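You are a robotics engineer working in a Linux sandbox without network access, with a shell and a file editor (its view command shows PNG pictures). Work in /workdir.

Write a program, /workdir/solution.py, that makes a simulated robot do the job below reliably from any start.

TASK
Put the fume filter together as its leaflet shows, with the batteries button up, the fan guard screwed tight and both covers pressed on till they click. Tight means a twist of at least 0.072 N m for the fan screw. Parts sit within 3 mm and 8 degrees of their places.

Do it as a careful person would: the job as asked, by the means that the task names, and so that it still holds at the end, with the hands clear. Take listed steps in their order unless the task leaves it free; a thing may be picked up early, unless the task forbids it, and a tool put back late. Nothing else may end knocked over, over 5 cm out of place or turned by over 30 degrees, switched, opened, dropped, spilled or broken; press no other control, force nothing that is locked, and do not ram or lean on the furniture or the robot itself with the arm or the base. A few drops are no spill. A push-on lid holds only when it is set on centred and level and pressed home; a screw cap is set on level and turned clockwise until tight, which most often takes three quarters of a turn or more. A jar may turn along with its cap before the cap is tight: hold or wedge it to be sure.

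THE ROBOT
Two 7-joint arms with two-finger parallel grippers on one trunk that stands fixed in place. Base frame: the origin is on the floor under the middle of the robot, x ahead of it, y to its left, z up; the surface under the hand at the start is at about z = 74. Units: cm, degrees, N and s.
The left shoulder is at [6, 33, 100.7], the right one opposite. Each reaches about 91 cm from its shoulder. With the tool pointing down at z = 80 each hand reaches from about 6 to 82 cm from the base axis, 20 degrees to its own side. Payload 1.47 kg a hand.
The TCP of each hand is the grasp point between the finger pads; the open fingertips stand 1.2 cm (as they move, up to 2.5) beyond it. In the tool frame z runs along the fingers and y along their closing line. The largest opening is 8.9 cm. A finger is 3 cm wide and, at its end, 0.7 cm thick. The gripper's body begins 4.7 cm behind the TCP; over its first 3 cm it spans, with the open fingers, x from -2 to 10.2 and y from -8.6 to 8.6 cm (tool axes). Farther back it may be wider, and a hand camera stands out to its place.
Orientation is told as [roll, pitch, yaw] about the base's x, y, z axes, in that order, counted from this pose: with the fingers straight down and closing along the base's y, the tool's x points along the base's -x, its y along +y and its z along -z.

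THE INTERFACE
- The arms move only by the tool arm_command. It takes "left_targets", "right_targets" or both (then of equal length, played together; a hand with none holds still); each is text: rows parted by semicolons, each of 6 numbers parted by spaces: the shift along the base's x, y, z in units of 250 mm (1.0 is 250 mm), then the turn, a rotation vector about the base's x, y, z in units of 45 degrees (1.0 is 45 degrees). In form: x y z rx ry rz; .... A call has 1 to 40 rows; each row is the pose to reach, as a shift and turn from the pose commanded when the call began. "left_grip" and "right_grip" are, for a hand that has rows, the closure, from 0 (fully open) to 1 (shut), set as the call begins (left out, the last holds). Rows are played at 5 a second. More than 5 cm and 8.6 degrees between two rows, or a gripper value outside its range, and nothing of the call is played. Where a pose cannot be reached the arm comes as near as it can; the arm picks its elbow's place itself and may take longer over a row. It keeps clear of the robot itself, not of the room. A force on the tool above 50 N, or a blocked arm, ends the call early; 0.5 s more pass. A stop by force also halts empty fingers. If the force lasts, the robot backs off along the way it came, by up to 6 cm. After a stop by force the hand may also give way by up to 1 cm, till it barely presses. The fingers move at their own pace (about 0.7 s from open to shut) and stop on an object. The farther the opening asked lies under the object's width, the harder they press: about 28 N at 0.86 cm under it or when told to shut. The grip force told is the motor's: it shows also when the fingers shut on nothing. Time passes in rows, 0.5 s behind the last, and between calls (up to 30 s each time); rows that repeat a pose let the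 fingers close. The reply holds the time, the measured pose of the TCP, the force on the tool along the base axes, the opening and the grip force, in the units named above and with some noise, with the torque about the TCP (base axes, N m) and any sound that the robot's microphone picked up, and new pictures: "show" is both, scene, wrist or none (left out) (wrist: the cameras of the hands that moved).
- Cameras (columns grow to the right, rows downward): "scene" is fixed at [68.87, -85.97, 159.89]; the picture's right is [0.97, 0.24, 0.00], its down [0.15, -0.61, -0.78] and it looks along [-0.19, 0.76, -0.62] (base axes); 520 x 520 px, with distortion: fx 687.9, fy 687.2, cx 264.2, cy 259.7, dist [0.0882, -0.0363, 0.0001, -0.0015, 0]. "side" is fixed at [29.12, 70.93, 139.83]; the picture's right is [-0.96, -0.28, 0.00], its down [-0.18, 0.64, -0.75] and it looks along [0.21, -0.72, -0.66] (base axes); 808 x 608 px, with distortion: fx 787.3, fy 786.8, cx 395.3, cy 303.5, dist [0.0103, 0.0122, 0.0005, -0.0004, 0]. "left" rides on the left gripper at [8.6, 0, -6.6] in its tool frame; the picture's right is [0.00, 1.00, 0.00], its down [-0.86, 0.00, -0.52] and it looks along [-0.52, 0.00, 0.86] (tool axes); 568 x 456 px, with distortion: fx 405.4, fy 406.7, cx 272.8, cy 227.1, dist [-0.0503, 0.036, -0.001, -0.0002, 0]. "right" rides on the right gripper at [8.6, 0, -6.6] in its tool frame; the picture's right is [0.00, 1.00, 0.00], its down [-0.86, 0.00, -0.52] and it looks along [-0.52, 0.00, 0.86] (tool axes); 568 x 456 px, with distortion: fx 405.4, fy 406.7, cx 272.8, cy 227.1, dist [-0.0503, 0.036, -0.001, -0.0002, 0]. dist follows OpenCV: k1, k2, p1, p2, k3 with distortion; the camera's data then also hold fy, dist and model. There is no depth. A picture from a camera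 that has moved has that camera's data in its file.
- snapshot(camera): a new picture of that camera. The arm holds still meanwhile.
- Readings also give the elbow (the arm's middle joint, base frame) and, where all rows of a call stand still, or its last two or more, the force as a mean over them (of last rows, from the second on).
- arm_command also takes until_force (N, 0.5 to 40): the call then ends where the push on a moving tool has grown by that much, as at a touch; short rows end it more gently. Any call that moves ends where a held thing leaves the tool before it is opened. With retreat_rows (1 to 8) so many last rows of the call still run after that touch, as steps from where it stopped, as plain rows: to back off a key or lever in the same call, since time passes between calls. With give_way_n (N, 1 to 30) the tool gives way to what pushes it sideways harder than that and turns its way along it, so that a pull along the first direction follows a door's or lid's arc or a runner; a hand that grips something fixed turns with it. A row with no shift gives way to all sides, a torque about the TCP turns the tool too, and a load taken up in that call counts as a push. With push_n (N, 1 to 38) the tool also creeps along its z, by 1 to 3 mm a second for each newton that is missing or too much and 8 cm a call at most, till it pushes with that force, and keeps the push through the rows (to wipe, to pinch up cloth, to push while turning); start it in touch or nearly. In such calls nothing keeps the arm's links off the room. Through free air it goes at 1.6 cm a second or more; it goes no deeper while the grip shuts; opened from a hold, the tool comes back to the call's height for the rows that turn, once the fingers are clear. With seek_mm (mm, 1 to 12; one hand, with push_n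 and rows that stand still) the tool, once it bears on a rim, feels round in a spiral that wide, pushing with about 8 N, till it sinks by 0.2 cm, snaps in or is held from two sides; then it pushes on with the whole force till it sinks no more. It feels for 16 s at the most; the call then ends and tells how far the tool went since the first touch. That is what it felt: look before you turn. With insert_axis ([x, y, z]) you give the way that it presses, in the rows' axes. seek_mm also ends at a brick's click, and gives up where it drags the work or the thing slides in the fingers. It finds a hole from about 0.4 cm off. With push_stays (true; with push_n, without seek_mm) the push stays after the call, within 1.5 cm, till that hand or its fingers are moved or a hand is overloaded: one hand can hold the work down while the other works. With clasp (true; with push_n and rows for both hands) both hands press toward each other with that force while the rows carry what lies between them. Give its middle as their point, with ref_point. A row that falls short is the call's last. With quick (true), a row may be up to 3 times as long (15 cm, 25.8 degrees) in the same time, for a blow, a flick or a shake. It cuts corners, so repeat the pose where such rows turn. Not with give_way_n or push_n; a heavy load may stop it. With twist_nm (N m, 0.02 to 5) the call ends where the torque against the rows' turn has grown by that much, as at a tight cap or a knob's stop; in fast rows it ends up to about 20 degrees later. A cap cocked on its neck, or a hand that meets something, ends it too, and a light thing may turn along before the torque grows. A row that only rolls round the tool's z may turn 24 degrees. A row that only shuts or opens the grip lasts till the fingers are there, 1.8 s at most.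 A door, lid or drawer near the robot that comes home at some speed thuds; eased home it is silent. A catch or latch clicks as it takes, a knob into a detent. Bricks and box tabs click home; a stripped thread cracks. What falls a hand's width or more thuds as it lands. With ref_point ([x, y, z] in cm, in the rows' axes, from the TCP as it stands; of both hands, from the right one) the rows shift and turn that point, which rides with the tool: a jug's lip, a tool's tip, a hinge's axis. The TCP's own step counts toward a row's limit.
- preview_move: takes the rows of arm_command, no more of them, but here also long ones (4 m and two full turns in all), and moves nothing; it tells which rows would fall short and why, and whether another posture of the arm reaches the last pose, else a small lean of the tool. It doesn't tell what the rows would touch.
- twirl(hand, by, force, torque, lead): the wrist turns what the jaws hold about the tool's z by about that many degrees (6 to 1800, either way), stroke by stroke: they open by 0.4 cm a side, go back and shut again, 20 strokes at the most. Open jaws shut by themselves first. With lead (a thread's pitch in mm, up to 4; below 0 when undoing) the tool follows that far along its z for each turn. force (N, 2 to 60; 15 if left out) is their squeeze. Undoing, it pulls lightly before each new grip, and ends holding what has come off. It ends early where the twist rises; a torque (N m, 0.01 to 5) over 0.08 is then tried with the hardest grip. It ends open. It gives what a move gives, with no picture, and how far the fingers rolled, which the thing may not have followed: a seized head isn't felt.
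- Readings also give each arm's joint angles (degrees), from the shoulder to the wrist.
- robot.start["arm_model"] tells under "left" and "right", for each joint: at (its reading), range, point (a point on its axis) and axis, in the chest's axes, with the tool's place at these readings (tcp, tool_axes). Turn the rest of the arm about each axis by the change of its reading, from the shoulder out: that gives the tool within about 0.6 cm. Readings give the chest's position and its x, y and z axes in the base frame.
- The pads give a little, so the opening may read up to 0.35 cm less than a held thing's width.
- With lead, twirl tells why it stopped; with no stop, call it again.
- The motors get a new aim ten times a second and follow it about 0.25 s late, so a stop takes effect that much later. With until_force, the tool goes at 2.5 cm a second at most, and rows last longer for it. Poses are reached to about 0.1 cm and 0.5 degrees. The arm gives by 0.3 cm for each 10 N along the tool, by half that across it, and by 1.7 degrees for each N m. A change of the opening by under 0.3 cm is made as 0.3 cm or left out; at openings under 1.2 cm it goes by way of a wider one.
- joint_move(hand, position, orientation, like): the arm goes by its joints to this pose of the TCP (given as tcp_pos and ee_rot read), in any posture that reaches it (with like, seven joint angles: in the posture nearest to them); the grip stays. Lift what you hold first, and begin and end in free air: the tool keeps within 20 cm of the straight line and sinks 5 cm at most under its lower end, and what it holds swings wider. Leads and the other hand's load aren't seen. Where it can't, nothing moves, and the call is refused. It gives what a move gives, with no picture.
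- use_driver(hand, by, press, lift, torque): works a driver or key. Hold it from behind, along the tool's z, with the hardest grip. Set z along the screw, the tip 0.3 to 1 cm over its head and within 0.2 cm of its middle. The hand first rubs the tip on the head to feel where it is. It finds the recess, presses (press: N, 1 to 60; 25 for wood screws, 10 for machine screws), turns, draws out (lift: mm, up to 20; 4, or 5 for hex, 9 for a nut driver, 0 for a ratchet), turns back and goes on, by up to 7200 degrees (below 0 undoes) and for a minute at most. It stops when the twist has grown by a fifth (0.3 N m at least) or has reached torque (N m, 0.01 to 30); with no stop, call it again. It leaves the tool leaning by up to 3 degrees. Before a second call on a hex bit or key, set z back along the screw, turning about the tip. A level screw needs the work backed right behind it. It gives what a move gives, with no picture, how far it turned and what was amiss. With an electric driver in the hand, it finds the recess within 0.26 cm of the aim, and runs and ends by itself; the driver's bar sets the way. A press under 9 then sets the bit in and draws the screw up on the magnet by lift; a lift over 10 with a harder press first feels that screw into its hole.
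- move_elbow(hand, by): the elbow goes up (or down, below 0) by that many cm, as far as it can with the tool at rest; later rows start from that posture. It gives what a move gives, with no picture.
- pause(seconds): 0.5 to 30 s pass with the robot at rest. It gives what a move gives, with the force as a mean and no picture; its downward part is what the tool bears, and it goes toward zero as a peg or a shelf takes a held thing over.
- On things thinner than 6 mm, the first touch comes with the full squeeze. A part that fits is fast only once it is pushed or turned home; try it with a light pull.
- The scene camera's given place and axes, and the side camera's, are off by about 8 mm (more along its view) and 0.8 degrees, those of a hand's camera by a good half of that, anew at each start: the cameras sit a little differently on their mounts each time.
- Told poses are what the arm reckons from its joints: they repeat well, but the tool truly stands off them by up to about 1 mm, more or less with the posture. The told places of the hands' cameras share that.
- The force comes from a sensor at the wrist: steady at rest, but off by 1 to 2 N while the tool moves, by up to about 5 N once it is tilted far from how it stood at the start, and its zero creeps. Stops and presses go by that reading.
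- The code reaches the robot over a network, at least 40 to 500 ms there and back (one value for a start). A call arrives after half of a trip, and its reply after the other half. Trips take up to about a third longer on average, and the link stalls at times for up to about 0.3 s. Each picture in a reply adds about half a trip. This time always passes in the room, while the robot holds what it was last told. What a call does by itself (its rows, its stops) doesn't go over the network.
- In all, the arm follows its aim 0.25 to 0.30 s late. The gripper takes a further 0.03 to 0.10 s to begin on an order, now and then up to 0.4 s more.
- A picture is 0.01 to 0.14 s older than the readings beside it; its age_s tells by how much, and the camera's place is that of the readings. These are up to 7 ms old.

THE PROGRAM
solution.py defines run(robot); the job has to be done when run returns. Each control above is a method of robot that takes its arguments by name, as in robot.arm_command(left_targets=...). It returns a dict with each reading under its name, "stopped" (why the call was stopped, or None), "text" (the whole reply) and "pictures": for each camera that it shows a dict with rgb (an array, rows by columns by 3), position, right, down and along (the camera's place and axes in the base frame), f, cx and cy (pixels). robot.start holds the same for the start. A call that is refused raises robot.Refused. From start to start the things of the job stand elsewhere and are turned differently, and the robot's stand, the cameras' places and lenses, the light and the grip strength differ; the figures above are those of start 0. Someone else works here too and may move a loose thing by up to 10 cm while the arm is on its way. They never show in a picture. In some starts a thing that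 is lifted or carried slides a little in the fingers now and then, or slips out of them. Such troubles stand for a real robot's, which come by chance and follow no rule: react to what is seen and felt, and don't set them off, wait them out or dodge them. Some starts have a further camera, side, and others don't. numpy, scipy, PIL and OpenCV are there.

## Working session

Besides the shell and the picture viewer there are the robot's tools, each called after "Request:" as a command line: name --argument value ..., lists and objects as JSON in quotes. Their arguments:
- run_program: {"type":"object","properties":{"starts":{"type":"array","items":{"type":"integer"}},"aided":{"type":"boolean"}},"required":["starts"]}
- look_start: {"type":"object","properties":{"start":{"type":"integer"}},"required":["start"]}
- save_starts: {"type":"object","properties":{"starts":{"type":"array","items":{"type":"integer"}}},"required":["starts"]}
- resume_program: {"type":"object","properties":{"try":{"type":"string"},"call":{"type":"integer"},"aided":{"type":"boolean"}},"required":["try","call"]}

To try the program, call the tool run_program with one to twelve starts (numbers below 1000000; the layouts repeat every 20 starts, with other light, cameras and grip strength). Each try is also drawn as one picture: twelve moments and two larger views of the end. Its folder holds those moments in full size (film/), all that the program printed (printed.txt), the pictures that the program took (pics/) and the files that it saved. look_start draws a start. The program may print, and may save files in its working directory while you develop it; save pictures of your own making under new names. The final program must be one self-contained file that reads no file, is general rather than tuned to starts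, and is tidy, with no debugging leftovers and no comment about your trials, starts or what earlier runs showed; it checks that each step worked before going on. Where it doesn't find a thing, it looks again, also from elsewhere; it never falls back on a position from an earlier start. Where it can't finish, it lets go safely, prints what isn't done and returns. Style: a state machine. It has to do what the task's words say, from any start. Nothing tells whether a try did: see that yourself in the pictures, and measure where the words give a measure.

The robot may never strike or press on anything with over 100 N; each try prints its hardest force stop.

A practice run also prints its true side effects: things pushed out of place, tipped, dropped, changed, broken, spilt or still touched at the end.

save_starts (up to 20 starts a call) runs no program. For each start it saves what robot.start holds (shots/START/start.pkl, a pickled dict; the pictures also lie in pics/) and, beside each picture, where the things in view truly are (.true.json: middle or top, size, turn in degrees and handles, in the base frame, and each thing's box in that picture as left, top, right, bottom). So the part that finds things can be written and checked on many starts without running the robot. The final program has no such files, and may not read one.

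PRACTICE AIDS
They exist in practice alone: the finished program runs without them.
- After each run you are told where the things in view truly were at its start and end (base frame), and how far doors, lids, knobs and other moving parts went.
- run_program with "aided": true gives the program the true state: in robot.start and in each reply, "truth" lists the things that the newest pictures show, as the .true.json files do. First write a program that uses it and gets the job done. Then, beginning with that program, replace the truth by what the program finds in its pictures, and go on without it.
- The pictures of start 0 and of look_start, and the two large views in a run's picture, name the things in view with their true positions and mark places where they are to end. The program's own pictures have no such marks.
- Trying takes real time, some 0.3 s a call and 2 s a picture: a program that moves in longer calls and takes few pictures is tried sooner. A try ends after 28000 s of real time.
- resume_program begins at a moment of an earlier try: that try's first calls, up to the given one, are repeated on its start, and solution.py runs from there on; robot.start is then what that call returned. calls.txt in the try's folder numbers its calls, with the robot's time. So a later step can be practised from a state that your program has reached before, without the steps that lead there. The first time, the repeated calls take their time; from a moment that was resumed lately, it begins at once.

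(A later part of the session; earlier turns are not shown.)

```bash
cd /workdir; sed -n 1,290p src/i_job.py
```

```text
# --------------------------------------------------------------------------- the job

class State(enum.Enum):
    CALIBRATE = enum.auto()
    SURVEY = enum.auto()
    PLAN = enum.auto()
    TAKE = enum.auto()
    DRIVE = enum.auto()
    FIT = enum.auto()
    PRESS = enum.auto()
    CHECK = enum.auto()
    SET_DOWN = enum.auto()
    LOCATE = enum.auto()
    REVIEW = enum.auto()
    RECOVER = enum.auto()
    FINISH = enum.auto()
    END = enum.auto()


FIRST_LOOKS = ((55, -6, 32), (55, -6, 42), (55, -18, 36), (55, 8, 36), (44, 0, 36))
CALIBRATION_VIEWS = ((90, 31, 28), (0, 0, 20), (90, 0, 18), (90, 31, 19), (180, 15, 20), (270, 0, 18),
                     (0, -15, 22), (180, 35, 22), (90, 50, 20), (225, 20, 20))
SURVEY_ATTITUDES = ((90, 31), (0, 5), (90, 0))
PECKS = 0.13 * np.array([(-1, 0), (1, 0), (-0.3, -1), (0.3, 1), (-2, 0), (2, 0), (-1, 1), (1, -1)])
COVERS = (BLUE_COVER, GREEN_COVER)
MOST_SETBACKS = 10  # for each step
TIGHTENING = 0.11   # N m
MOST_OFF_AXIS = 0.9  # how far the driver may have slid off the tool's axis
TIGHT_TIP = 2.0     # the height of the driver's tip in a screw that is all the way down


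class Job:
    """The state machine: each state is a method that returns the next state."""

    def __init__(self, robot):
        self.robot, self.world = robot, World()
        self.rig = Rig(robot, self.world)
        self.steps = leaflet_steps()
        self.state = State.CALIBRATE
        self.calibrated = False
        self.surveys = self.setbacks = self.redone = 0
        self.survey_due = 3                           # at so many setbacks all is looked over anew
        self.part = self.transfer = self.then = None  # what is being moved, how, and to what end
        self.detour = None                            # the step that stands a screw in the rack
        self.located = None                           # a part that was lost and has just been found again

    @property
    def arm(self):
        return self.rig.arm

    @property
    def step(self):
        return self.detour or next((step for step in self.steps if not step.part), None)

    @property
    def loose_screws(self):
        return [step for step in self.steps if step.kind is SCREW and not step.tight]

    def planner(self, part):
        return Planner(self.world, part, {hand: arm.aim for hand, arm in self.rig.arms.items()})

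    def run(self):
        while self.state is not State.END:
            checkpoint(self)  #DEV
            try:
                self.state = getattr(self, self.state.name.lower())()
            except (Trouble, self.robot.Refused) as trouble:
                print(f"{self.state.name.lower()}, {self.step.kind.name if self.step else 'end'}: {trouble}")
                note("TROUBLE", trouble)  #DEV
                self.setbacks += 1
                self.state = State.RECOVER
            if self.setbacks > MOST_SETBACKS and self.state is not State.END:
                self.state = State.FINISH if self.setbacks <= MOST_SETBACKS + 3 else State.END
        self.report()

    def report(self):
        undone = [step.kind.name for step in self.steps if not step.part]
        undone += ["tightening a screw"] * len(self.loose_screws)
        print("Not done: " + ", ".join(undone) if undone else "The fume filter is put together.")

    # ----- finding things

    def calibrate(self):
        """Finds the housing, and from it how the cameras and fingers of both hands sit."""
        world, rig = self.world, self.rig
        for hand in reversed(HANDS):
            rig.arms[hand].set_opening(OPEN)
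            rig.arms[hand].swing(parked(hand))
        rig.arm = rig.arms["right"]
        x, y, away = FIRST_LOOKS[self.setbacks % len(FIRST_LOOKS)]
        self.arm.swing(aimed_at(facing("right", 90, 31), np.array([x, y, DECK]), away))
        housing, match = spot_housing(self.arm.look())
        if match < 0.4:
            raise Trouble("the housing is not seen")
        world.housing, world.leaflet = housing, housing @ shift(0, 13.5, TABLE_TOP) @ turn(X, LEAFLET_SLOPE)
        for hand in HANDS:
            mount = rig.arms[hand].mount = Mount()
            poses = [aimed_at(facing(hand, yaw, pitch), world.housing[:3, 3], away + self.setbacks)
                     for yaw, pitch, away in CALIBRATION_VIEWS]
            poses = [pose for pose in poses if Space(world, hand).room(pose, OPEN) > 0.3][:6]
            housing = calibrate(rig.views_from(hand, poses), world.housing) if poses else None
            if housing is None:
                raise Trouble("the housing is not seen clearly")
            if hand == "right":
                world.housing = housing
            mount.base = world.housing @ inverse(housing)
        self.calibrated, self.setbacks = True, 0
        return State.SURVEY

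    def survey(self):
        """Looks over the whole bench, each time from other places, and takes stock of the loose parts."""
        world, rig, views, self.detour = self.world, self.rig, [], None
        yaw, pitch = SURVEY_ATTITUDES[self.surveys % len(SURVEY_ATTITUDES)]
        end = 30 + 3 * (self.surveys % 4)
        for hand in sorted(HANDS, key=lambda hand: hand != self.arm.hand):
            spots = [(-SIDE[hand] * x, y, BOARD_TOP) for y, xs in ((4, (2, 16, end)), (-13, (end, 16, 2)))
                     for x in xs]
            poses = [rig.outlook(hand, yaw, pitch, spot, 28) for spot in place(world.housing, spots)]
            views += rig.views_from(hand, [pose for pose in poses if pose is not None])
        if self.surveys:
            world.follow(views)
        elif (foot := spot_leaflet(views, world.housing)) is not None:
            world.leaflet = foot
        self.surveys, self.survey_due, world.obstacles = self.surveys + 1, self.setbacks + 3, Boxes()
        world.parts = [part for part in world.parts if part.fitted
                       or not (part is self.part or Search(world, part.kind, views, part).misses(part.pose))]
        self.part = None
        for kind in KINDS:
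            self.take_stock(kind, views)
        if world.loose(self.step.kind) or world.lying_on_housing():
            return State.PLAN
        world.mishaps.clear()
        self.part = Part(self.step.kind, world.housing @ self.step.seat)
        if self.is_seated(self.step, self.part, rig.views_of(self.part.pose[:3, 3])):
            world.parts.append(self.part)
            return State.PRESS if self.part.kind in COVERS else self.step_done()
        self.part = None
        raise Trouble("the part is not found")

    def take_stock(self, kind, views):
        """Finds the parts of a kind in the views; a doubtful find is looked at from close by."""
        world, shunned = self.world, []
        if kind is DRIVER and not any(part.kind is DRIVER for part in world.parts):
            pose, merit = Search(world, kind, views).in_stand()
            note("driver", six(inverse(world.housing) @ pose), merit)  #DEV
            if merit > 0.3:
                world.parts.append(Part(kind, pose))
        thorough = self.surveys > 1 and kind is self.step.kind
        while sum(part.kind is kind for part in world.parts) < kind.count and len(shunned) < 3:
            found = Search(world, kind, views).best(thorough or bool(shunned), shunned)
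            if not found or found[1] < 0.15:
                return
            note("found", kind.name, six(inverse(world.housing) @ found[0]), round(found[1], 2))  #DEV
            part = Part(kind, found[0])
            world.parts.append(part)
            if not (found[1] > 0.5 and world.stands_plainly(part) or self.inspect(part)):
                world.parts.remove(part)
                shunned.append(found[0])

    def inspect(self, part, point=None, away=19):
        """Looks for a part from several sides, round a point or its last known place.
        Returns whether it is found."""
        point = part.pose[:3, 3] if point is None else point
        seats = [raised(self.world.housing @ step.seat, over) for step in self.steps
                 if step.kind is part.kind and not step.part for over in np.arange(0, step.entry, 1.4)]
        for _ in range(3):
            views = self.rig.views_of(point, away)
            search = Search(self.world, part.kind, views, part)
            hints = [pose for pose in [part.pose] + seats if np.linalg.norm(pose[:3, 3] - point) < 5]
            found = views and search.near(point, hints)
            note("inspect", part.kind.name, found and (six(inverse(self.world.housing) @ found[0]), round(found[1], 2)))  #DEV
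            if not found or found[1] < (0.4 if away < 25 else 0.2):
                return False
            part.pose = search.righted(found[0], views)
            for view in views: show(view, part.kind.edges, part.pose, "inspect")  #DEV
            if away < 25 and np.linalg.norm(part.pose[:3, 3] - point) < 1.5 + max(part.kind.size) / 2:
                return True
            point, away = part.pose[:3, 3], 19
        return False

    def locate(self):
        """Finds the part in hand again: in its seat, near its last place, or by a new survey."""
        world, part, step = self.world, self.part, self.step
        seat = world.housing @ step.seat
        if part.kind is step.kind and distance(part.pose, seat) < 8:
            views = self.rig.views_of(place(seat, part.kind.size[2] / 2 * Z))
            if self.is_seated(step, part, views):
                return State.PRESS if part.kind in COVERS else self.step_done()
        point = np.r_[part.pose[:2, 3], world.floor(part.pose[None, :3, 3], part) + 1]
        if self.inspect(part, point) or self.inspect(part, point, 32):
            self.located = part
            return State.PRESS if step.presses < 2 and self.is_stuck(step, part) else State.PLAN
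        return State.SURVEY

    def is_stuck(self, step, part):
        """Whether a part stands upright in a step's seat, well past the rim."""
        pose = inverse(self.world.housing @ step.seat) @ part.pose
        return (part.kind is step.kind and part.kind not in (FAN, GUARD, SCREW, DRIVER) and pose[2, 2] > 0.99
                and np.linalg.norm(pose[:2, 3]) < 0.3 and pose[2, 3] < step.entry - 0.8)

    def is_seated(self, step, part, views):
        """Whether the views show a part in a step's seat; if so, its pose is set to that."""
        if not views:
            return False
        self.world.follow(views)
        kind, seat = part.kind, self.world.housing @ step.seat
        search = Search(self.world, kind, views, part)
        if step in RACK_STEPS:
            seat, merit = search.in_rack() or (seat, 0.0)
            seated = merit > 0.0
        elif kind is SCREW:
            seated = self.world.has_screw(seat, views)
        elif kind is DRIVER:
            seat, merit = search.in_stand()
            seated = merit > 0.3
            note("seated?", six(inverse(self.world.housing) @ seat), round(merit, 2))  #DEV
        else:
            pose, merit = search.fitted(seat, views, (0.1, 0.1, 0.3, 1.5, 1.5, 1.5))
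            off, turned = (0.22, 2.5) if kind in COVERS + (FAN, GUARD) else (0.3, 5)
            seated = merit > 0.4 and distance(pose, seat) < off and swivel(pose, seat) < turned
            note("seated?", six(inverse(seat) @ pose), round(merit, 2)); show(views[0], kind.edges, pose, "seat")  #DEV
        if seated:
            part.pose = seat
        return seated

    def review(self):
        """Sees whether the guard, or else the bare fan, is still in its seat; if not, it is to fit again."""
        stack = [step for step in self.steps if step.kind in (FAN, GUARD) and step.part][-1:]
        screws = [step for step in self.steps if step.kind is SCREW and step.part]
        views = stack and self.rig.views_of(stack[0].part.pose[:3, 3])
        if not views or any(self.is_seated(step, step.part, views) for step in stack + screws):
            self.world.in_doubt = False
            return State.PLAN
        for step in screws:
            self.take_back(step)
        self.part, stack[0].part = stack[0].part, None
        self.part.fitted, self.world.in_doubt = False, self.part.kind is GUARD
        self.redone += 1
        return State.PLAN if self.inspect(self.part) else State.SURVEY

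    def take_back(self, step):
        self.world.parts.remove(step.part)
        step.part, step.tight = None, False
        self.redone += 1

    # ----- moving a part

    def plan(self):
        """Picks a transfer: into the seat, else to a better place, else of a neighbour out of the way.
        What lies on the housing is taken first."""
        self.detour = None
        step, lying = self.step, self.world.lying_on_housing()
        if step is None:
            return State.FINISH
        if self.world.in_doubt and not lying:
            return State.REVIEW
        planners = [self.planner(part) for part in lying[:1] or self.world.loose(step.kind)]
        if not planners or self.setbacks >= self.survey_due:
            self.part = None
            return State.SURVEY
        self.part, self.transfer = planners[0].part, None
        if self.part.kind is step.kind and (step.kind is DRIVER or not (lying[1:] or self.world.in_doubt)):
            self.plan_step(planners)
        if not self.transfer:
            self.plan_staging(planners)
        if not self.transfer:
            raise Trouble("there is no way to take the part")
        self.part = self.transfer.part
        t = self.transfer; note("plan", self.part.kind.name, t.hand, self.then.name, "rack" * bool(self.detour), "tilt", round(t.grip.tilt), "w", t.grip.width, round(t.opening, 1), "cost", round(t.cost, 2), six(inverse(self.world.housing) @ t.pose), six(t.goal))  #DEV
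        return State.TAKE

    def plan_step(self, planners):
        """Looks for a transfer that does the step, or else stands its screw in the rack."""
        step = self.step
        if step.kind is DRIVER and self.loose_screws:
            self.transfer, self.then = planners[0].driving([s.part.pose for s in self.loose_screws]), State.DRIVE
        for target in [step] + (self.world.free_racks() if step.kind is SCREW else []):
            if not self.transfer:
                self.transfer, self.then = cheapest(planner.fitting(target) for planner in planners), State.FIT
                self.detour = target if self.transfer and target is not step else None

    def plan_staging(self, planners):
        """Looks for a transfer to a free place: of the part, or else of one that may be in the way."""
        world, kind = self.world, self.part.kind
        needed = self.part.boxes + (SCREW.boxes.at(world.housing @ RACK).grown(2) if kind is SCREW else Boxes())
        gaps = {part: part.boxes.gap(needed, 5) for part in world.parts
                if not part.fitted and part.kind not in (kind, DRIVER)}
        planners = planners + [self.planner(part) for part in sorted(gaps, key=gaps.get) if gaps[part] < 4]
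        stagings = (planner.staging(self.next_step(planner.part)) for planner in planners)
```

```bash
cd /workdir; sed -n 291,545p src/i_job.py; cat tmp/dev.py; cat tmp/build.py
```

```text
        self.transfer, self.then = next(filter(None, stagings), None), State.SET_DOWN

    def next_step(self, part):
        """The step that a loose part is to do next."""
        if part.kind is SCREW:
            return (self.world.free_racks(part) or RACK_STEPS)[0]
        return next(step for step in self.steps if step.kind is part.kind and not step.part)

    def sight(self, slack):
        """Looks at the part that is to be taken, and moves the grip along with it. Returns whether it is seen."""
        transfer, view = self.transfer, self.arm.look()
        pose, merit = Search(self.world, self.part.kind, [view], self.part).track(transfer.pose, [view])
        note("sight", six(shift(*-transfer.pose[:3, 3]) @ pose @ inverse(transfer.pose) @ shift(*transfer.pose[:3, 3])), round(merit, 2)); show(view, self.part.kind.edges, pose, "sight")  #DEV
        seen = merit > (0.3 if self.part.kind is DRIVER else 0.4) and distance(pose, transfer.pose) < slack
        if seen:
            transfer.take = pose @ inverse(transfer.pose) @ transfer.take
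            transfer.pose = self.part.pose = pose
        return seen

    def take(self):
        """Goes to the part by sight, grips it and lifts it."""
        transfer, rig, planner = self.transfer, self.rig, self.planner(self.part)
        rig.use(transfer.hand)
        arm = self.arm
        self.world.mishaps.append(transfer)
        arm.set_opening(transfer.opening)
        rig.travel(planner.hover(transfer.take, transfer.opening))
        located, self.located = self.located, None
        if not self.sight(1.0) and self.part is not located:  # something may hide it from here
            raise Trouble("the part is not where it was")
        if planner.room_to_take(transfer.hand, transfer.take, transfer.grip.width, transfer.opening) < 0.08:
            self.setbacks += 0.5
            return State.PLAN
        if arm.feel(raised(transfer.take, 0.5), 4, 1.0):
            raise Trouble("the fingers met something")
        self.sight(0.4)
        if self.part.kind is SCREW and transfer.grip.tilt > 1:  # so low that the fingertips touch what it lies on
            arm.steer(raised(transfer.take, 0.3), 2)
            if arm.feel(raised(arm.aim, -0.6), 2, 0.15):
                transfer.pose = raised(transfer.pose, arm.tool[2, 3] - transfer.take[2, 3])
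        else:
            arm.steer(transfer.take, 1, until_force=4)
        note("at take", six(inverse(transfer.take) @ arm.tool))  #DEV
        rig.grasp(transfer)
        self.world.mishaps.clear()
        arm.glide(raised(arm.aim, 4.0 if self.part.kind is DRIVER else 3.0), 1.5)
        return self.then

    def set_down(self):
        """Stands the held part on a free place."""
        rig = self.rig
        goal = self.world.housing @ self.transfer.goal
        rig.come_down(rig.carrying(goal, 1.5))
        self.arm.glide(rig.carrying(goal, 0.9), 0.5, until_force=3)
        if rig.lower(goal, 2, beyond=0.9) > 0.8:
            self.world.obstacles += rig.part.kind.boxes.at(goal).grown(1.0)
            raise Trouble("something is in the way")
        rig.release()
        self.setbacks += 0.5
        rig.rise()
        return State.PLAN if self.inspect(self.part) else State.LOCATE

    def aim_point(self, views):
        """The pose at which the held part is to be let go, as views from over the seat show it."""
        world, step, load = self.world, self.step, self.rig.load.at(views[-1].tool).grown(0.1)
        if step in RACK_STEPS:
            return world.rack_shift(views[-1:], load) @ world.housing @ self.transfer.goal
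        if step.kind is not DRIVER:
            world.follow(views[-1:], self.part, load)
        goal = world.housing @ self.transfer.goal
        if step.kind is SCREW:
            hole = world.screw_hole(goal, views[-1:], load)
            if hole is None:
                raise Trouble("the guard is not seen in its seat")
            goal = placed_at(goal, hole - (step.entry + SCREW_TIP) * Z)
        return goal

    def fit(self):
        """Brings the held part over its seat, aims by sight, lowers it by feel and lets go."""
        rig, arm, step = self.rig, self.arm, self.step
        rim = step.entry - step.fall
        for attempt in range(3):
            views = rig.come_down(rig.carrying(self.world.housing @ self.transfer.goal, rim + 1.0))
            if not rig.hold_seen and step.kind is not DRIVER:  # the driver has no other place to go
                raise Trouble("the part is not seen in the fingers")
            goal = self.aim_point(views)
            if rig.slid or attempt:
                rig.gauge(raised(goal, rim), views)
            if Space(self.world, arm.hand, self.part).room(rig.carrying(goal, step.slack), arm.width) < 0:
                raise Trouble("the part has slid too far in the fingers")
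            arm.steer(rig.carrying(goal, rim + 0.25), until_force=4)
            note("aimed", six(shift(*-goal[:3, 3]) @ rig.held @ inverse(goal) @ shift(*goal[:3, 3])))  #DEV
            arm.sounds = ""
            if self.insert(goal, rim):
                return self.let_go(goal)
            arm.glide(raised(arm.aim, goal[2, 3] + rim + 1.0 - rig.held[2, 3]), 1.0)
        raise Trouble("the part does not go in")

    def insert(self, goal, rim):
        """Lowers the held part into its seat, feeling round where it is caught. Returns whether it is in."""
        rig, arm, kind = self.rig, self.arm, self.part.kind

        def goes_in():
            return (rig.lower(goal, 2, rim, -0.1) if kind is SCREW else rig.lower(goal, 3, rim)) < self.step.slack

        ahead = frame(Z, arm.tool[:3, 1])[:3, :2]
        for peck in PECKS if kind is SCREW else ():  # dragged over the guard, it would turn in the fingers
            if goes_in():
                return True
            arm.look()  #DEV
            arm.glide(raised(arm.aim, goal[2, 3] + rim + 0.4 - rig.held[2, 3]), 0.5)
            arm.steer(rig.carrying(shift(*ahead @ peck) @ goal, rim + 0.2), 2)
            note("peck", six(shift(*-goal[:3, 3]) @ rig.held @ inverse(goal) @ shift(*goal[:3, 3])))  #DEV
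        if goes_in():
            return True
        arm.look()  #DEV
        sunk = arm.play([arm.aim], push_n=3 if kind is SCREW else 8, seek_mm=5 if kind is DRIVER else 2.5)
        note("sought", six(shift(*-goal[:3, 3]) @ rig.held @ inverse(goal) @ shift(*goal[:3, 3])), arm.reading["text"].split("chest axes")[1][70:])  #DEV
        return sunk and kind in COVERS and rig.held[2, 3] < goal[2, 3] + 0.6 or goes_in()

    def let_go(self, goal):
        """Lets go of the part in its seat: a screw once it bears on its thread, a cover after a push."""
        rig, arm, kind = self.rig, self.arm, self.part.kind
        if kind is SCREW:
            rig.lower(goal, 1.5)
        clicked = kind in COVERS and arm.press((12, 22))
        rig.release()
        return self.step_done() if clicked else State.PRESS if kind in COVERS else State.CHECK

    def press(self):
        """Presses a part that has not gone home yet, with the shut fingers on its middle."""
        rig, arm, step = self.rig, self.arm, self.step
        top = place(self.world.housing @ step.seat, step.kind.size[2] / 2 * Z)
        pose = placed_at(facing(arm.hand, 90), top + fingertip(0) * Z)
        step.presses += 1
        rig.rise()
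        arm.set_opening(0)
        rig.travel(raised(pose, 4))
        arm.sounds = ""
        arm.feel(raised(pose, -0.5), 3)
        home = arm.press((20, 30, 38) if step.kind in COVERS else (8,)) or arm.tool[2, 3] - pose[2, 3] < 0.1
        arm.glide(raised(pose, 6), 2.0)
        arm.set_opening(OPEN)
        if not home:
            raise Trouble("the part does not go home")
        return self.step_done() if step.kind in COVERS else State.CHECK

    def check(self):
        """Sees whether the part that was let go is in its seat."""
        if not self.is_seated(self.step, self.part, [self.arm.look()]):
            raise Trouble("the part is not seen in its seat")
        return self.step_done()

    def step_done(self):
        if self.detour:
            self.setbacks += 0.5
        elif self.part.kind is DRIVER and self.loose_screws:
            self.setbacks += 1
            for step in self.loose_screws:
                if not self.is_seated(step, step.part, self.rig.views_of(step.part.pose[:3, 3])):
                    self.take_back(step)
        else:
            self.part.fitted, self.step.part = True, self.part
            self.setbacks, self.survey_due = self.redone, self.redone + 3
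        self.part = self.transfer = None
        return State.PLAN

    # ----- screws

    def drive(self):
        """Tightens the screws with the driver in the hand; it then goes back into its stand."""
        for step in self.loose_screws:
            for _ in range(4):
                if step.tight or not self.aim_driver(step.part.pose):
                    break
                step.tight = self.turn_screw()
        return State.FIT

    def aim_driver(self, screw):
        """Sets the driver's tip over the head of the screw at a pose. Returns whether that could be done."""
        rig, arm, world, planner = self.rig, self.arm, self.world, self.planner(self.part)
        head = place(screw, -SCREW_TIP * Z)
        hover = planner.pointing(arm.hand, head + 2.1 * Z, rig.hold)
        if hover is None:
            return False
        views = rig.come_down(hover)
        if not rig.hold_seen or angle_between(rig.hold[:3, 2], -Z) > 3:
            return False
        load = rig.load.at(views[-1].tool).grown(0.1)
        world.follow(views[-1:], self.part, load)
        hole = world.screw_hole(screw, views[-1:], load)
        if hole is None or looks_empty(views[-1], hole):
            return False
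        beside = planner.pointing(arm.hand, hole + 1.6 * world.housing[:3, 0], rig.hold)
        if rig.slid and beside is not None:
            rig.gauge(beside @ rig.hold, views)
        pose = planner.pointing(arm.hand, np.r_[hole[:2], head[2] + 0.7], rig.hold)
        note("driver hold", six(rig.hold @ turn(X, 180)))  #DEV
        if pose is None or abs(rig.hold[0, 3]) > MOST_OFF_AXIS:
            return False
        arm.steer(pose, until_force=4)
        return True

    def turn_screw(self):
        """Drives the screw under the driver's tip. Returns whether it ends all the way down and tight."""
        rig, arm = self.rig, self.arm
        start = arm.aim
        stopped = arm.call("use_driver", hand=arm.hand, by=3600, press=10, lift=4, torque=TIGHTENING)
        arm.commanded = arm.told
        note(arm.reading["text"].split("chest axes")[1][70:], "tip", place(inverse(self.world.housing) @ rig.held, DRIVER_TIP * Z))  #DEV
        down = abs(place(rig.held, DRIVER_TIP * Z)[2] - self.world.level(TIGHT_TIP)) < 0.3
        arm.glide(raised(arm.aim, start[2, 3] + 2.5 - arm.aim[2, 3]), 1.0)
        arm.swing(raised(start, 2.5))
        return down and "twist has grown" in (stopped or "")

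    # ----- setbacks and the end

    def recover(self):
        """Sets a held part down for a new grip, where that can be done; else looks for the part again."""
        rig = self.rig
        if not self.calibrated:
            return State.CALIBRATE
        self.world.in_doubt |= self.step is not None and self.step.kind is GUARD
        if rig.part and not self.arm.gripped:
            rig.lose()
        rig.rise()
        if not rig.part:
            self.arm.set_opening(OPEN)
            return State.LOCATE if self.part else State.PLAN
        self.transfer.take, self.transfer.pose = self.arm.tool, rig.held
        planner, step = self.planner(rig.part), self.next_step(rig.part)
        if step in RACK_STEPS and self.then is State.FIT and not self.detour:  # it goes back where it stood
            self.detour, self.transfer.goal = step, placed_at(self.transfer.goal, step.seat[:3, 3] + step.fall * Z)
            return State.FIT
        placings = () if rig.part.kind is DRIVER else planner.placings(step)
        transfer = next(filter(None, (planner.putting(self.transfer, goals) for goals in placings)), None)
        if transfer:
            self.transfer, self.then, self.detour = transfer, State.SET_DOWN, None
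        return self.then

    def finish(self):
        """Lets go of what is still held, where it bears on something, and takes the hand aside."""
        rig = self.rig
        if rig.part and self.arm.gripped:
            self.arm.feel(raised(self.arm.aim, self.world.level(TABLE_TOP) - rig.held[2, 3]), 3, 1.0)
            rig.release()
        rig.part = None
        if self.calibrated:
            rig.rise()
            rig.travel(parked(self.arm.hand))
        return State.END


def run(robot):
    Job(robot).run()


import pickle, os, time, io
np.set_printoptions(precision=2, suppress=True, linewidth=200)
LOG = None
T0 = time.time()
CALLS = [0]
def note(*words):
    global LOG
    if LOG is None: LOG = open('log.txt', 'a')
    print(*words, file=LOG, flush=True)
def six(pose):
    return np.r_[pose[:3, 3], rotation_vector(pose)].round(2)
class Spy:
    def __init__(self, robot): self.robot, self.start, self.Refused = robot, robot.start, robot.Refused
    def __getattr__(self, control):
        def call(**arguments):
            try: r = getattr(self.robot, control)(**arguments)
            except self.Refused as e:
                CALLS[0] += 1; note(f'  #{CALLS[0]} REFUSED {control}', str(e)[:200]); raise
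            CALLS[0] += 1
            if control == 'snapshot':
                if r.get('truth'):
                    with open('truth.pkl', 'ab') as f: pickle.dump((CALLS[0], r['truth']), f)
                note(f'  #{CALLS[0]} look {arguments["camera"]}'); return r
            hand = arguments.get('hand') or ('left' if 'left_targets' in arguments else 'right')
            opts = {k.replace(hand + '_', ''): (round(float(v), 3) if isinstance(v, float) else v) for k, v in arguments.items() if not k.endswith('targets') and k not in ('position', 'orientation', 'like', 'hand')}
            rows = arguments.get(hand + '_targets', '').count(';') + 1
            extra = {k: v for k, v in r.items() if not k.startswith(('left_', 'right_', 'chest', 'stopped', 'right ', 'left ')) and k not in ('time', 'text', 'pictures', 'truth') and v}
            g = lambda n: r[hand + '_' + n]
            note(f"  #{CALLS[0]} t={r['time']:.1f} {hand[0]} {control[:9]} n={rows} {opts} p={g('tcp_pos')} r={g('ee_rot')} f={g('force')} w={g('grip_width')} j={np.round(g('joint angles')).astype(int).tolist()}", (r['stopped'] or '').split(';')[0][10:], extra or '')
            return r
        return call
_look = Arm.look
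def look(self):
    view = _look(self); view.name = CALLS[0]; return view
Arm.look = look
SHOWN = []
def show(view, edges, pose, label):
    m = find_marks(view, edges, pose, 2, view.fingers())
    with open('shown.pkl', 'ab') as f:
        pickle.dump((view.name, label, view.project(place(pose, m.points)).astype(np.float32), view.project(pose[:3, 3]), view.width, pose), f)
class Saver(pickle.Pickler):
    def persistent_id(self, o):
        if isinstance(o, Spy): return 'robot'
        if isinstance(o, Kind): return 'K' + o.name
        if any(o is r for r in RACK_STEPS): return 'R%d' % RACK_STEPS.index(o)
        if isinstance(o, State): return 'S' + o.name
        if isinstance(o, type) and o.__name__ in globals() and o.__module__ == Job.__module__: return 'C' + o.__name__
class Loader(pickle.Unpickler):
    robot = None
    def persistent_load(self, p):
        if p == 'robot': return self.robot
        return {'R': lambda n: RACK_STEPS[int(n)], 'K': lambda n: [k for k in KINDS if k.name == n][0], 'S': lambda n: State[n], 'C': lambda n: globals()[n]}[p[0]](p[1:])
def checkpoint(job):
    note(f'== {job.state.name} @{CALLS[0]} {job.step.kind.name if job.step else ""} setbacks={job.setbacks} cpu={time.process_time():.0f} wall={time.time()-T0:.0f}')
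    for arm in job.rig.arms.values(): arm.reading = {k: v for k, v in arm.reading.items() if k not in ('pictures', 'truth')}
    with open('states.pkl', 'ab') as f:
        b = io.BytesIO(); Saver(b).dump(job); pickle.dump((CALLS[0], job.state.name, b.getvalue()), f)
def load_job(folder, call, robot=None, name=None):
    with open(f'/workdir/runs/{folder}/states.pkl', 'rb') as f:
        while True:
            n, state, blob = pickle.load(f)
            if n == call and name in (None, state): break
    loader = Loader(io.BytesIO(blob)); loader.robot = robot
    return loader.load()
RESUME = None
def run(robot):
    robot = Spy(robot)
    if RESUME:
        job = load_job(*RESUME[:2], robot); CALLS[0] = RESUME[1]
        job.rig.arm.reading = robot.start
    else:
        job = Job(robot)
    try: job.run()
    except Exception:
        import traceback; note(traceback.format_exc()); raise
    note('END', f'cpu={time.process_time():.0f}')
MOST_SETBACKS = 7
Job.redone, Job.survey_due, World.obstacles, World.in_doubt, Rig.slid, Step.presses = 0, 3, Boxes(), False, False, 0
Job.detour = None
def upgrade(job):
    for old, new in zip(job.steps, leaflet_steps()): old.slack, old.entry, old.seat, old.fall = new.slack, new.entry, new.seat, new.fall
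    return job
_load_job = load_job
def load_job(*a, **k): return upgrade(_load_job(*a, **k))
"""build.py final | dev [run call] [extra.py]"""
import glob,sys
src=''.join(open(f).read() for f in ['/workdir/src/head.py']+sorted(glob.glob('/workdir/src/[a-z]_*.py')))
args=sys.argv[2:]
if sys.argv[1]=='final':
    src=''.join(l for l in src.splitlines(True) if '#DEV' not in l)
else:
    src+=open('/workdir/tmp/dev.py').read()
    for f in [a for a in args if a.endswith('.py')]: src+=open(f).read()
    args=[a for a in args if not a.endswith('.py')]
    if args: src+=f'RESUME = ({args[0]!r}, {args[1]})\n'
open('/workdir/solution.py','w').write(src.rstrip()+'\n')
compile(src,'solution.py','exec'); print(len(src.splitlines()),'lines')
```

```bash
cd /workdir; for d in runs/02[5-9]* runs/03[0-5]* runs/042*; do echo "## $d: $(grep -c . $d/calls.txt) calls: $(grep -v '^$' $d/printed.txt | cut -c1-70 | sort | uniq -c | sort -rn | head -6 | tr '\n' '|' | tr -s ' ')"; done; cat tmp/lg.sh; cat tmp/lg; cat tmp/t1.py; cat tmp/ov.py
```

```text
## runs/025_start36: 380 calls:  5 {'name': 'fume filter housing', 'centre': [46.4, -2.4, 76.9], 'yaw| 5 {'name': 'filter fan', 'centre': [46.4, -7.9, 79.2], 'yaw': -90.0,| 5 {'name': 'fan screw', 'centre': [30.8, -4.2, 75.2], 'yaw': -89.0, | 5 {'name': 'fan guard', 'centre': [46.4, -7.8, 79.8], 'yaw': 90.0, '| 1 start held [49.01 -7.84 81.68] axis [ 0.01 -0. 1. ] tip [49. -7.| 1 housing [ 46.46 -2.33 78.51 0.05 -0.04 -89.99]|
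## runs/026_start36: 381 calls:  1 start held [49.01 -7.84 81.68] 0.87 [-0.5, 0.4, 1.6] [([49.0, -7.8, 81| 1 open held [48.97 -7.8 80.92] 1.8 [-0.2, 0.4, 1.6] [([49.1, -7.9, 79.7| 1 b held [48.97 -7.8 80.91] 0.87 [0.8, 0.2, 1.6] [([49.0, -7.8, 80.9], | 1 a held [49. -7.83 81.37] 0.87 [-0.5, 0.3, 1.8] [([49.0, -7.8, 81.4],| 1 3 held [48.98 -7.86 82.9 ] 1.8 [-0.4, 0.3, 1.6] [([49.1, -7.9, 79.7], | 1 2 held [48.94 -7.82 82.45] 1.8 [-0.2, 0.3, 1.3] [([49.1, -7.9, 79.7], |
## runs/027_start36: 378 calls:  1 start held [48.97 -7.81 80.85] 1.8 [-0.4, 0.2, 1.6] [([48.4, -8.3, 79.| 1 3 held [48.95 -7.85 82.88] 1.8 [-0.3, 0.3, 1.7] [([48.4, -8.6, 79.9], | 1 2 held [48.96 -7.82 82.36] 1.8 [0.1, 0.2, 1.6] [([48.4, -8.6, 79.9], 2| 1 1 held [48.97 -7.83 81.89] 1.8 [-0.3, 0.1, 1.4] [([48.4, -8.6, 79.9], | 1 0 held [48.95 -7.82 81.41] 1.8 [-0.4, 0.3, 1.8] [([48.4, -8.6, 79.9], |
## runs/028_start25: 604 calls:  4 plan, green cover: there is no way to take the part| 1 take, green cover: the part is not where it was| 1 check, green cover: the part is not seen in its seat| 1 Not done: green cover|
## runs/029_start25: 496 calls:  1 rim tcp [61.5, 4.65, 81.68] [0.0, -0.7, -89.8] f [0.4, 0.1, -0.1] tq [| 1 push 6 tcp [61.59, 4.68, 81.65] [0.2, 0.0, -89.7] f [-0.2, -0.6, 5.7] | 1 push 38 tcp [61.64, 4.74, 80.66] [0.0, 0.0, -89.8] f [-2.0, -0.7, 37.3| 1 push 30 tcp [61.67, 4.75, 81.2] [0.6, 0.4, -89.8] f [0.1, -0.1, 26.8] | 1 push 24 tcp [61.68, 4.72, 81.66] [0.5, 0.1, -89.8] f [-0.9, -0.3, 24.6| 1 push 18 tcp [61.68, 4.72, 81.67] [0.2, 0.0, -89.8] f [-1.3, -1.0, 18.1|
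## runs/030_start25: 494 calls:  1 rim tcp [61.42, 4.34, 81.4] [0.1, -0.7, -89.8] f [0.3, 0.2, 0.5] tq [-| 1 push 7 tcp [61.45, 4.35, 81.36] [0.2, -0.4, -89.8] f [-1.7, -0.6, 6.8]| 1 push 4 tcp [61.43, 4.35, 81.38] [0.1, -0.5, -89.8] f [-1.2, -0.9, 3.4]| 1 push 22 tcp [61.52, 4.4, 81.27] [0.3, -0.3, -89.9] f [-8.9, -5.9, 22.0| 1 push 18 tcp [61.55, 4.41, 81.35] [0.4, -0.4, -89.9] f [-6.3, -4.2, 17.| 1 push 14 tcp [61.53, 4.38, 81.37] [0.3, -0.3, -89.9] f [-4.6, -3.2, 14.|
## runs/031_start22: 339 calls:  4 locate, screw: the arm finds no way| 1 take, fan: the fingers missed the part| 1 fit, screw: the part has left the fingers| 1 Not done: screw, screw, screwdriver, blue cover, green cover, tighteni|
## runs/031_start23: 469 calls:  6 fit, screwdriver: the part is not seen in the fingers| 1 Not done: screwdriver, blue cover, green cover, tightening a screw|
## runs/031_start26: 222 calls:  5 locate, battery: the arm finds no way| 1 fit, battery: the part has left the fingers| 1 fit, battery: the arm finds no way| 1 Not done: battery, yellow filter, carbon cartridge, carbon cartridge, |
## runs/031_start27: 439 calls:  1 The fume filter is put together.|
## runs/032_start28: 379 calls:  5 take, screw: it found no way there; nothing moved| 1 Not done: screw, screw, screwdriver, blue cover, green cover, tighteni|
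## runs/032_start29: 560 calls:  5 plan, screwdriver: there is no way to take the part| 1 take, battery: the part has left the fingers| 1 check, screwdriver: the part is not seen in its seat| 1 Not done: screwdriver, blue cover, green cover, tightening a screw, ti|
## runs/032_start30: 840 calls:  4 survey, fan: the part is not found| 1 check, screw: the part is not seen in its seat| 1 Not done: fan, fan guard, screw, screw, screwdriver, blue cover, green|
## runs/032_start31: 402 calls:  6 drive, screwdriver: the arm finds no way| 4 calibrate, battery: the housing is not seen clearly| 1 calibrate, battery: the housing is not seen| 1 Not done: screwdriver, blue cover, green cover, tightening a screw, ti|
## runs/032_start32: 704 calls:  3 survey, screwdriver: the part is not found| 2 check, screwdriver: the part is not seen in its seat| 1 take, screwdriver: the part has left the fingers| 1 fit, fan guard: the part has left the fingers| 1 Not done: screwdriver, blue cover, green cover, tightening a screw, ti|
## runs/032_start35: 571 calls:  4 survey, fan: the part is not found| 1 fit, screw: the guard is not seen in its seat| 1 Not done: fan, fan guard, screw, screw, screwdriver, blue cover, green|
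## runs/032_start37: 924 calls:  3 fit, blue cover: the part does not go in| 2 press, blue cover: the cover does not click| 2 fit, screwdriver: the part does not go in| 1 fit, carbon cartridge: the part does not go in| 1 fit, battery: the part does not go in| 1 Not done: blue cover, green cover|
## runs/032_start38: 578 calls:  5 survey, carbon cartridge: the part is not found| 1 fit, battery: the part does not go in| 1 Not done: carbon cartridge, fan, fan guard, screw, screw, screwdriver,|
## runs/033_start30: 314 calls:  2 {'name': 'fume filter housing', 'centre': [56.5, -7.5, 76.9], 'size': | 2 {'name': 'fan screw', 'centre': [41.1, -27.0, 75.2], 'size': [0.9, 0.9| 1 {'name': 'filter fan', 'centre': [56.5, -13.1, 79.2], 'size': [5.0, 6.| 1 {'name': 'filter fan', 'centre': [56.5, -13.0, 79.2], 'size': [5.0, 6.| 1 {'name': 'fan screw', 'centre': [59.2, -13.0, 79.7], 'size': [0.9, 0.9| 1 {'name': 'fan screw', 'centre': [59.1, -13.2, 80.2], 'size': [0.9, 0.9|
## runs/034_start30: 328 calls:  1 shut [61.31, -13.3, 82.79] [2.3, -0.3, 4.8] 0.0 None | r fan [56.4, -| 1 open [61.18, -13.24, 82.55] [0.2, -0.8, 0.5] 1.75 None | r fan [56.4,| 1 lift [61.15, -13.29, 83.12] [0.2, -0.5, 0.2] 0.0 None | r fan [56.4, | 1 down3 [61.17, -13.24, 82.53] [0.1, -1.1, 0.6] 0.89 ght hand): the forc| 1 down2 [61.18, -13.28, 82.54] [0.4, -1.0, 0.6] 0.89 ght hand): the forc| 1 down1 [61.14, -13.27, 82.56] [0.5, -1.1, 1.4] 0.89 None | r fan [56.5|
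## runs/035_start29: 1182 calls:  2 check, screw: the part is not seen in its seat| 1 survey, screw: the part is not found| 1 survey, fan guard: the part is not found| 1 set_down, screw: something is in the way| 1 check, fan: the part is not seen in its seat| 1 Not done: fan, fan guard, screw, screw, screwdriver, blue cover, green|
## runs/035_start32: 516 calls:  1 fit, carbon cartridge: the part has left the fingers| 1 The fume filter is put together.|
## runs/035_start37: 764 calls:  1 take, screw: the fingers missed the part| 1 set_down, screw: the part has left the fingers| 1 The fume filter is put together.|
## runs/035_start38: 661 calls:  1 take, screw: the arm finds no way| 1 The fume filter is put together.|
## runs/042_start32: 1033 calls:  6 survey, screwdriver: the part is not found| 1 take, screw: the fingers missed the part| 1 check, screwdriver: the part is not seen in its seat| 1 Not done: screwdriver, blue cover, green cover|
#!/bin/bash
# lg.sh run from to [all]
cut -c1-330 /workdir/runs/$1/log.txt | awk -v a=$2 -v b=$3 '{ if (match($0,/^  #[0-9]+/)) n=substr($0,4,RLENGTH-3)+0; if (n>=a && n<=b) print }' | grep -v "^  #.*look" | sed 's/ arm_comma//; s/the force on the tool changed by as much as was asked/TOUCH/; s/ j=\[[^]]*\]//; s/until_force/uf/; s/ ([a-z]* hand)://; s/np.float64//g; s/array//g; s/  */ /g; s/\[ /[/g' | { [ "$4" ] && cat || grep -v "t=.* n=[0-9]* {} .*[0-9] *$"; }
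#!/usr/bin/env python3
"""lg RUN a b [j] : compact calls and notes between calls a and b"""
import sys,re
run,a,b=sys.argv[1],int(sys.argv[2]),int(sys.argv[3]); n=0
for l in open(f'/workdir/runs/{run}/log.txt'):
    m=re.match(r'  #(\d+)',l)
    if m: n=int(m.group(1))
    if not a<=n<=b: continue
    if m and 'n' in sys.argv[4:]: continue
    l=re.sub(r"\{'stops so far[^}]*\}",'',l.rstrip())
    if 'j' not in sys.argv[4:]: l=re.sub(r' j=\[[^]]*\]','',l)
    for x,y in (('the force on the tool changed by as much as was asked','TOUCH'),('arm_comma ',''),("'until_force'",'uf'),(' (left hand)',''),(' (right hand)',''),(', ',' '),('np.float64',''),('array','')): l=l.replace(x,y)
    print(re.sub(r' t=\S+| \{\}','',re.sub(r' +',' ',l))[:190])
from rp import *
def truths(name):
    T={}
    with open(f'/workdir/runs/{name}/truth.pkl','rb') as f:
        while True:
            try: n,t=pickle.load(f); T[n]=t
            except EOFError: return T
if __name__=='__main__':
    T=truths(sys.argv[1])
    for n in map(int,sys.argv[2].split(',')):
        for t in T[n]:
            if any(k in t['name'] for k in sys.argv[3].split(',')): print(n,t['name'],{k:v for k,v in t.items() if k in('centre','yaw','tilt','axis')})
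"""ov.py run calls(a-b or a,b) [labels] [radius] [scale]: overlay crops"""
import sys,pickle,glob,cv2,numpy as np
def items(run):
    with open(f'/workdir/runs/{run}/shown.pkl','rb') as f:
        while True:
            try: yield pickle.load(f)
            except EOFError: return
def pics(run):
    import re,os
    looks=[int(m.group(1)) for l in open(f'/workdir/runs/{run}/log.txt') for m in [re.match(r'  #(\d+) look',l)] if m]
    files=sorted((f for f in glob.glob(f'/workdir/runs/{run}/pics/*.png') if not os.path.basename(f).startswith('000_')),key=lambda f:int(os.path.basename(f).split('_')[0]))
    return dict(zip(looks,files[-len(looks):]))
def tile(im,pts,c,r,S,text):
    c=np.round(c if c is not None else (284,260)).astype(int); c=np.clip(c,r,np.array(im.shape[1::-1])-r)
    a=cv2.resize(im[c[1]-r:c[1]+r,c[0]-r:c[0]+r],None,fx=S,fy=S,interpolation=cv2.INTER_CUBIC); a=(255*(a/255.)**.75).astype(np.uint8)
    for q in (pts-(c-r)+.5)*S-.5: cv2.circle(a,tuple((q*16).astype(int)),12,(0,0,255),-1,16,4)
    cv2.putText(a,text,(3,14),0,.45,(0,255,255),1,16); return a
def grid(T,out='/workdir/tmp/m.png',W=1300):
    n=max(1,min(len(T),W//T[0].shape[1])); T=T+[np.zeros_like(T[0])]*(-len(T)%n)
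    cv2.imwrite(out,np.vstack([np.hstack(T[i:i+n]) for i in range(0,len(T),n)]))
if __name__=='__main__':
    T=[]; r=int(sys.argv[1]); S=float(sys.argv[2])
    for spec in sys.argv[3:]:
        run,calls,*lab=spec.split(':'); P=pics(run)
        want=set()
        for c in calls.split(','): a,*b=map(int,c.split('-')); want|=set(range(a,(b or [a])[0]+1))
        seen=set()
        for n,label,pts,c,*_ in items(run):
            if n in want and (not lab or label in lab[0].split(',')): T.append(tile(cv2.imread(P[n]),pts,c,r,S,f'{run[9:]} {n} {label}')); seen.add(n)
        if not lab or 'raw' in lab[0]: T+=[tile(cv2.imread(P[n]),np.zeros((0,2)),None,r,S,f'{run[9:]} {n}') for n in sorted(want) if n in P and n not in seen]
    grid(T)
```

```bash
cd /workdir; cat tmp/rp.py; cat tmp/h_d.py; cat tmp/ed.py; ls runs/042_start32
```

```text
"""replay helpers: states and views of a run"""
import sys,re; sys.path.insert(0,'/workdir/tmp')
from lib import *
import _all, ov
class Run:
    def __init__(s,name):
        s.name=name; s.P=ov.pics(name); s.lines=open(f'/workdir/runs/{name}/log.txt').read().splitlines()
        s.width={}; w={'r':OPEN,'l':OPEN}; s.hand={}
        for l in s.lines:
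            m=re.match(r'  #(\d+) t=\S+ (\w) .* w=([\d.]+)',l)
            if m: w[m.group(2)]=float(m.group(3))
            m=re.match(r'  #(\d+) look (\w+)',l)
            if m: s.width[int(m.group(1))]=w[m.group(2)[0]]; s.hand[int(m.group(1))]=m.group(2)
        s.states=[]
        with open(f'/workdir/runs/{name}/states.pkl','rb') as f:
            while True:
                try: s.states.append(pickle.load(f))
                except EOFError: break
    def job(s,call,state=None):
        n,st,blob=[x for x in s.states if x[0]<=call and state in (None,x[1])][-1]
        return Loader(io.BytesIO(blob)).load()
    def view(s,n,job):
        f=s.P[n]; p=json.load(open(f[:-4]+'.json')); p['rgb']=cv2.imread(f)[...,::-1]
        v=View(p,s.width[n],job.rig.arms[s.hand[n]].mount); v.name=n; return v
    def looks(s,a,b): return [n for n in sorted(s.P) if a<=n<=b]
    def spans(s,state):
        return [(x[0],y[0]) for x,y in zip(s.states,s.states[1:]) if x[1]==state]
    def noted(s,prefix):
        out=[];n=0
        for l in s.lines:
            m=re.match(r'  #(\d+)',l)
            if m: n=int(m.group(1))
            if l.startswith(prefix): out.append((n,l))
        return out
def tile(v,edges,pose,r=100,S=2,text='',screens=Boxes(),c=None):
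    m=find_marks(v,edges,pose,2,screens+v.fingers())
    return ov.tile(bgr(v),v.project(place(pose,m.points)),v.project(pose[:3,3]) if c is None else c,r,S,f'{v.name} {text}')
from t1 import *
import sys
for name in sys.argv[1:]:
    r=Run(name); T=truths(name)
    shown=[x for x in ov.items(name) if x[1]=='hold']
    for n,label,pts,c,width,pose in shown:
        job=r.job(n-1)
        if job.rig.part is None or job.rig.part.kind is not SCREW: continue
        v=r.view(n,job)
        tr=[t for t in T[n] if t['name']=='fan screw']
        if not tr: print(name,n,'no truth'); continue
        t=min(tr,key=lambda t:np.linalg.norm(np.array(t['centre'])-pose[:3,3]))
        hs=[t for t in T[n] if 'housing' in t['name']]
        off=np.r_[job.world.housing[:2,3]-np.array(hs[0]['centre'][:2]),job.world.housing[2,3]-78.5] if hs else np.zeros(3)
        c=place(inverse(v.tool),np.array(t['centre'])+off)
        print(name,n,job.state.name,'planned',job.rig.hold[:3,3].round(2),'fit',(inverse(v.tool)@pose)[:3,3].round(2),'true',c.round(2),'tilt',t.get('tilt'),'model tilt',round(angle_between(pose[:3,2],Z)))
def sub(f,a,b,n=1):
    p='/workdir/src/'+f; s=open(p).read(); assert s.count(a)>=1,(f,a); open(p,'w').write(s.replace(a,b,n))
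def between(f,a,z,b):
    """replace from the start of a up to (not including) z"""
    p='/workdir/src/'+f; s=open(p).read(); i=s.index(a); j=s.index(z,i+1) if z else len(s); open(p,'w').write(s[:i]+b+s[j:])
calls.txt
film
film.png
log.txt
pics
printed.txt
shown.pkl
solution.py
states.pkl
truth.pkl
```

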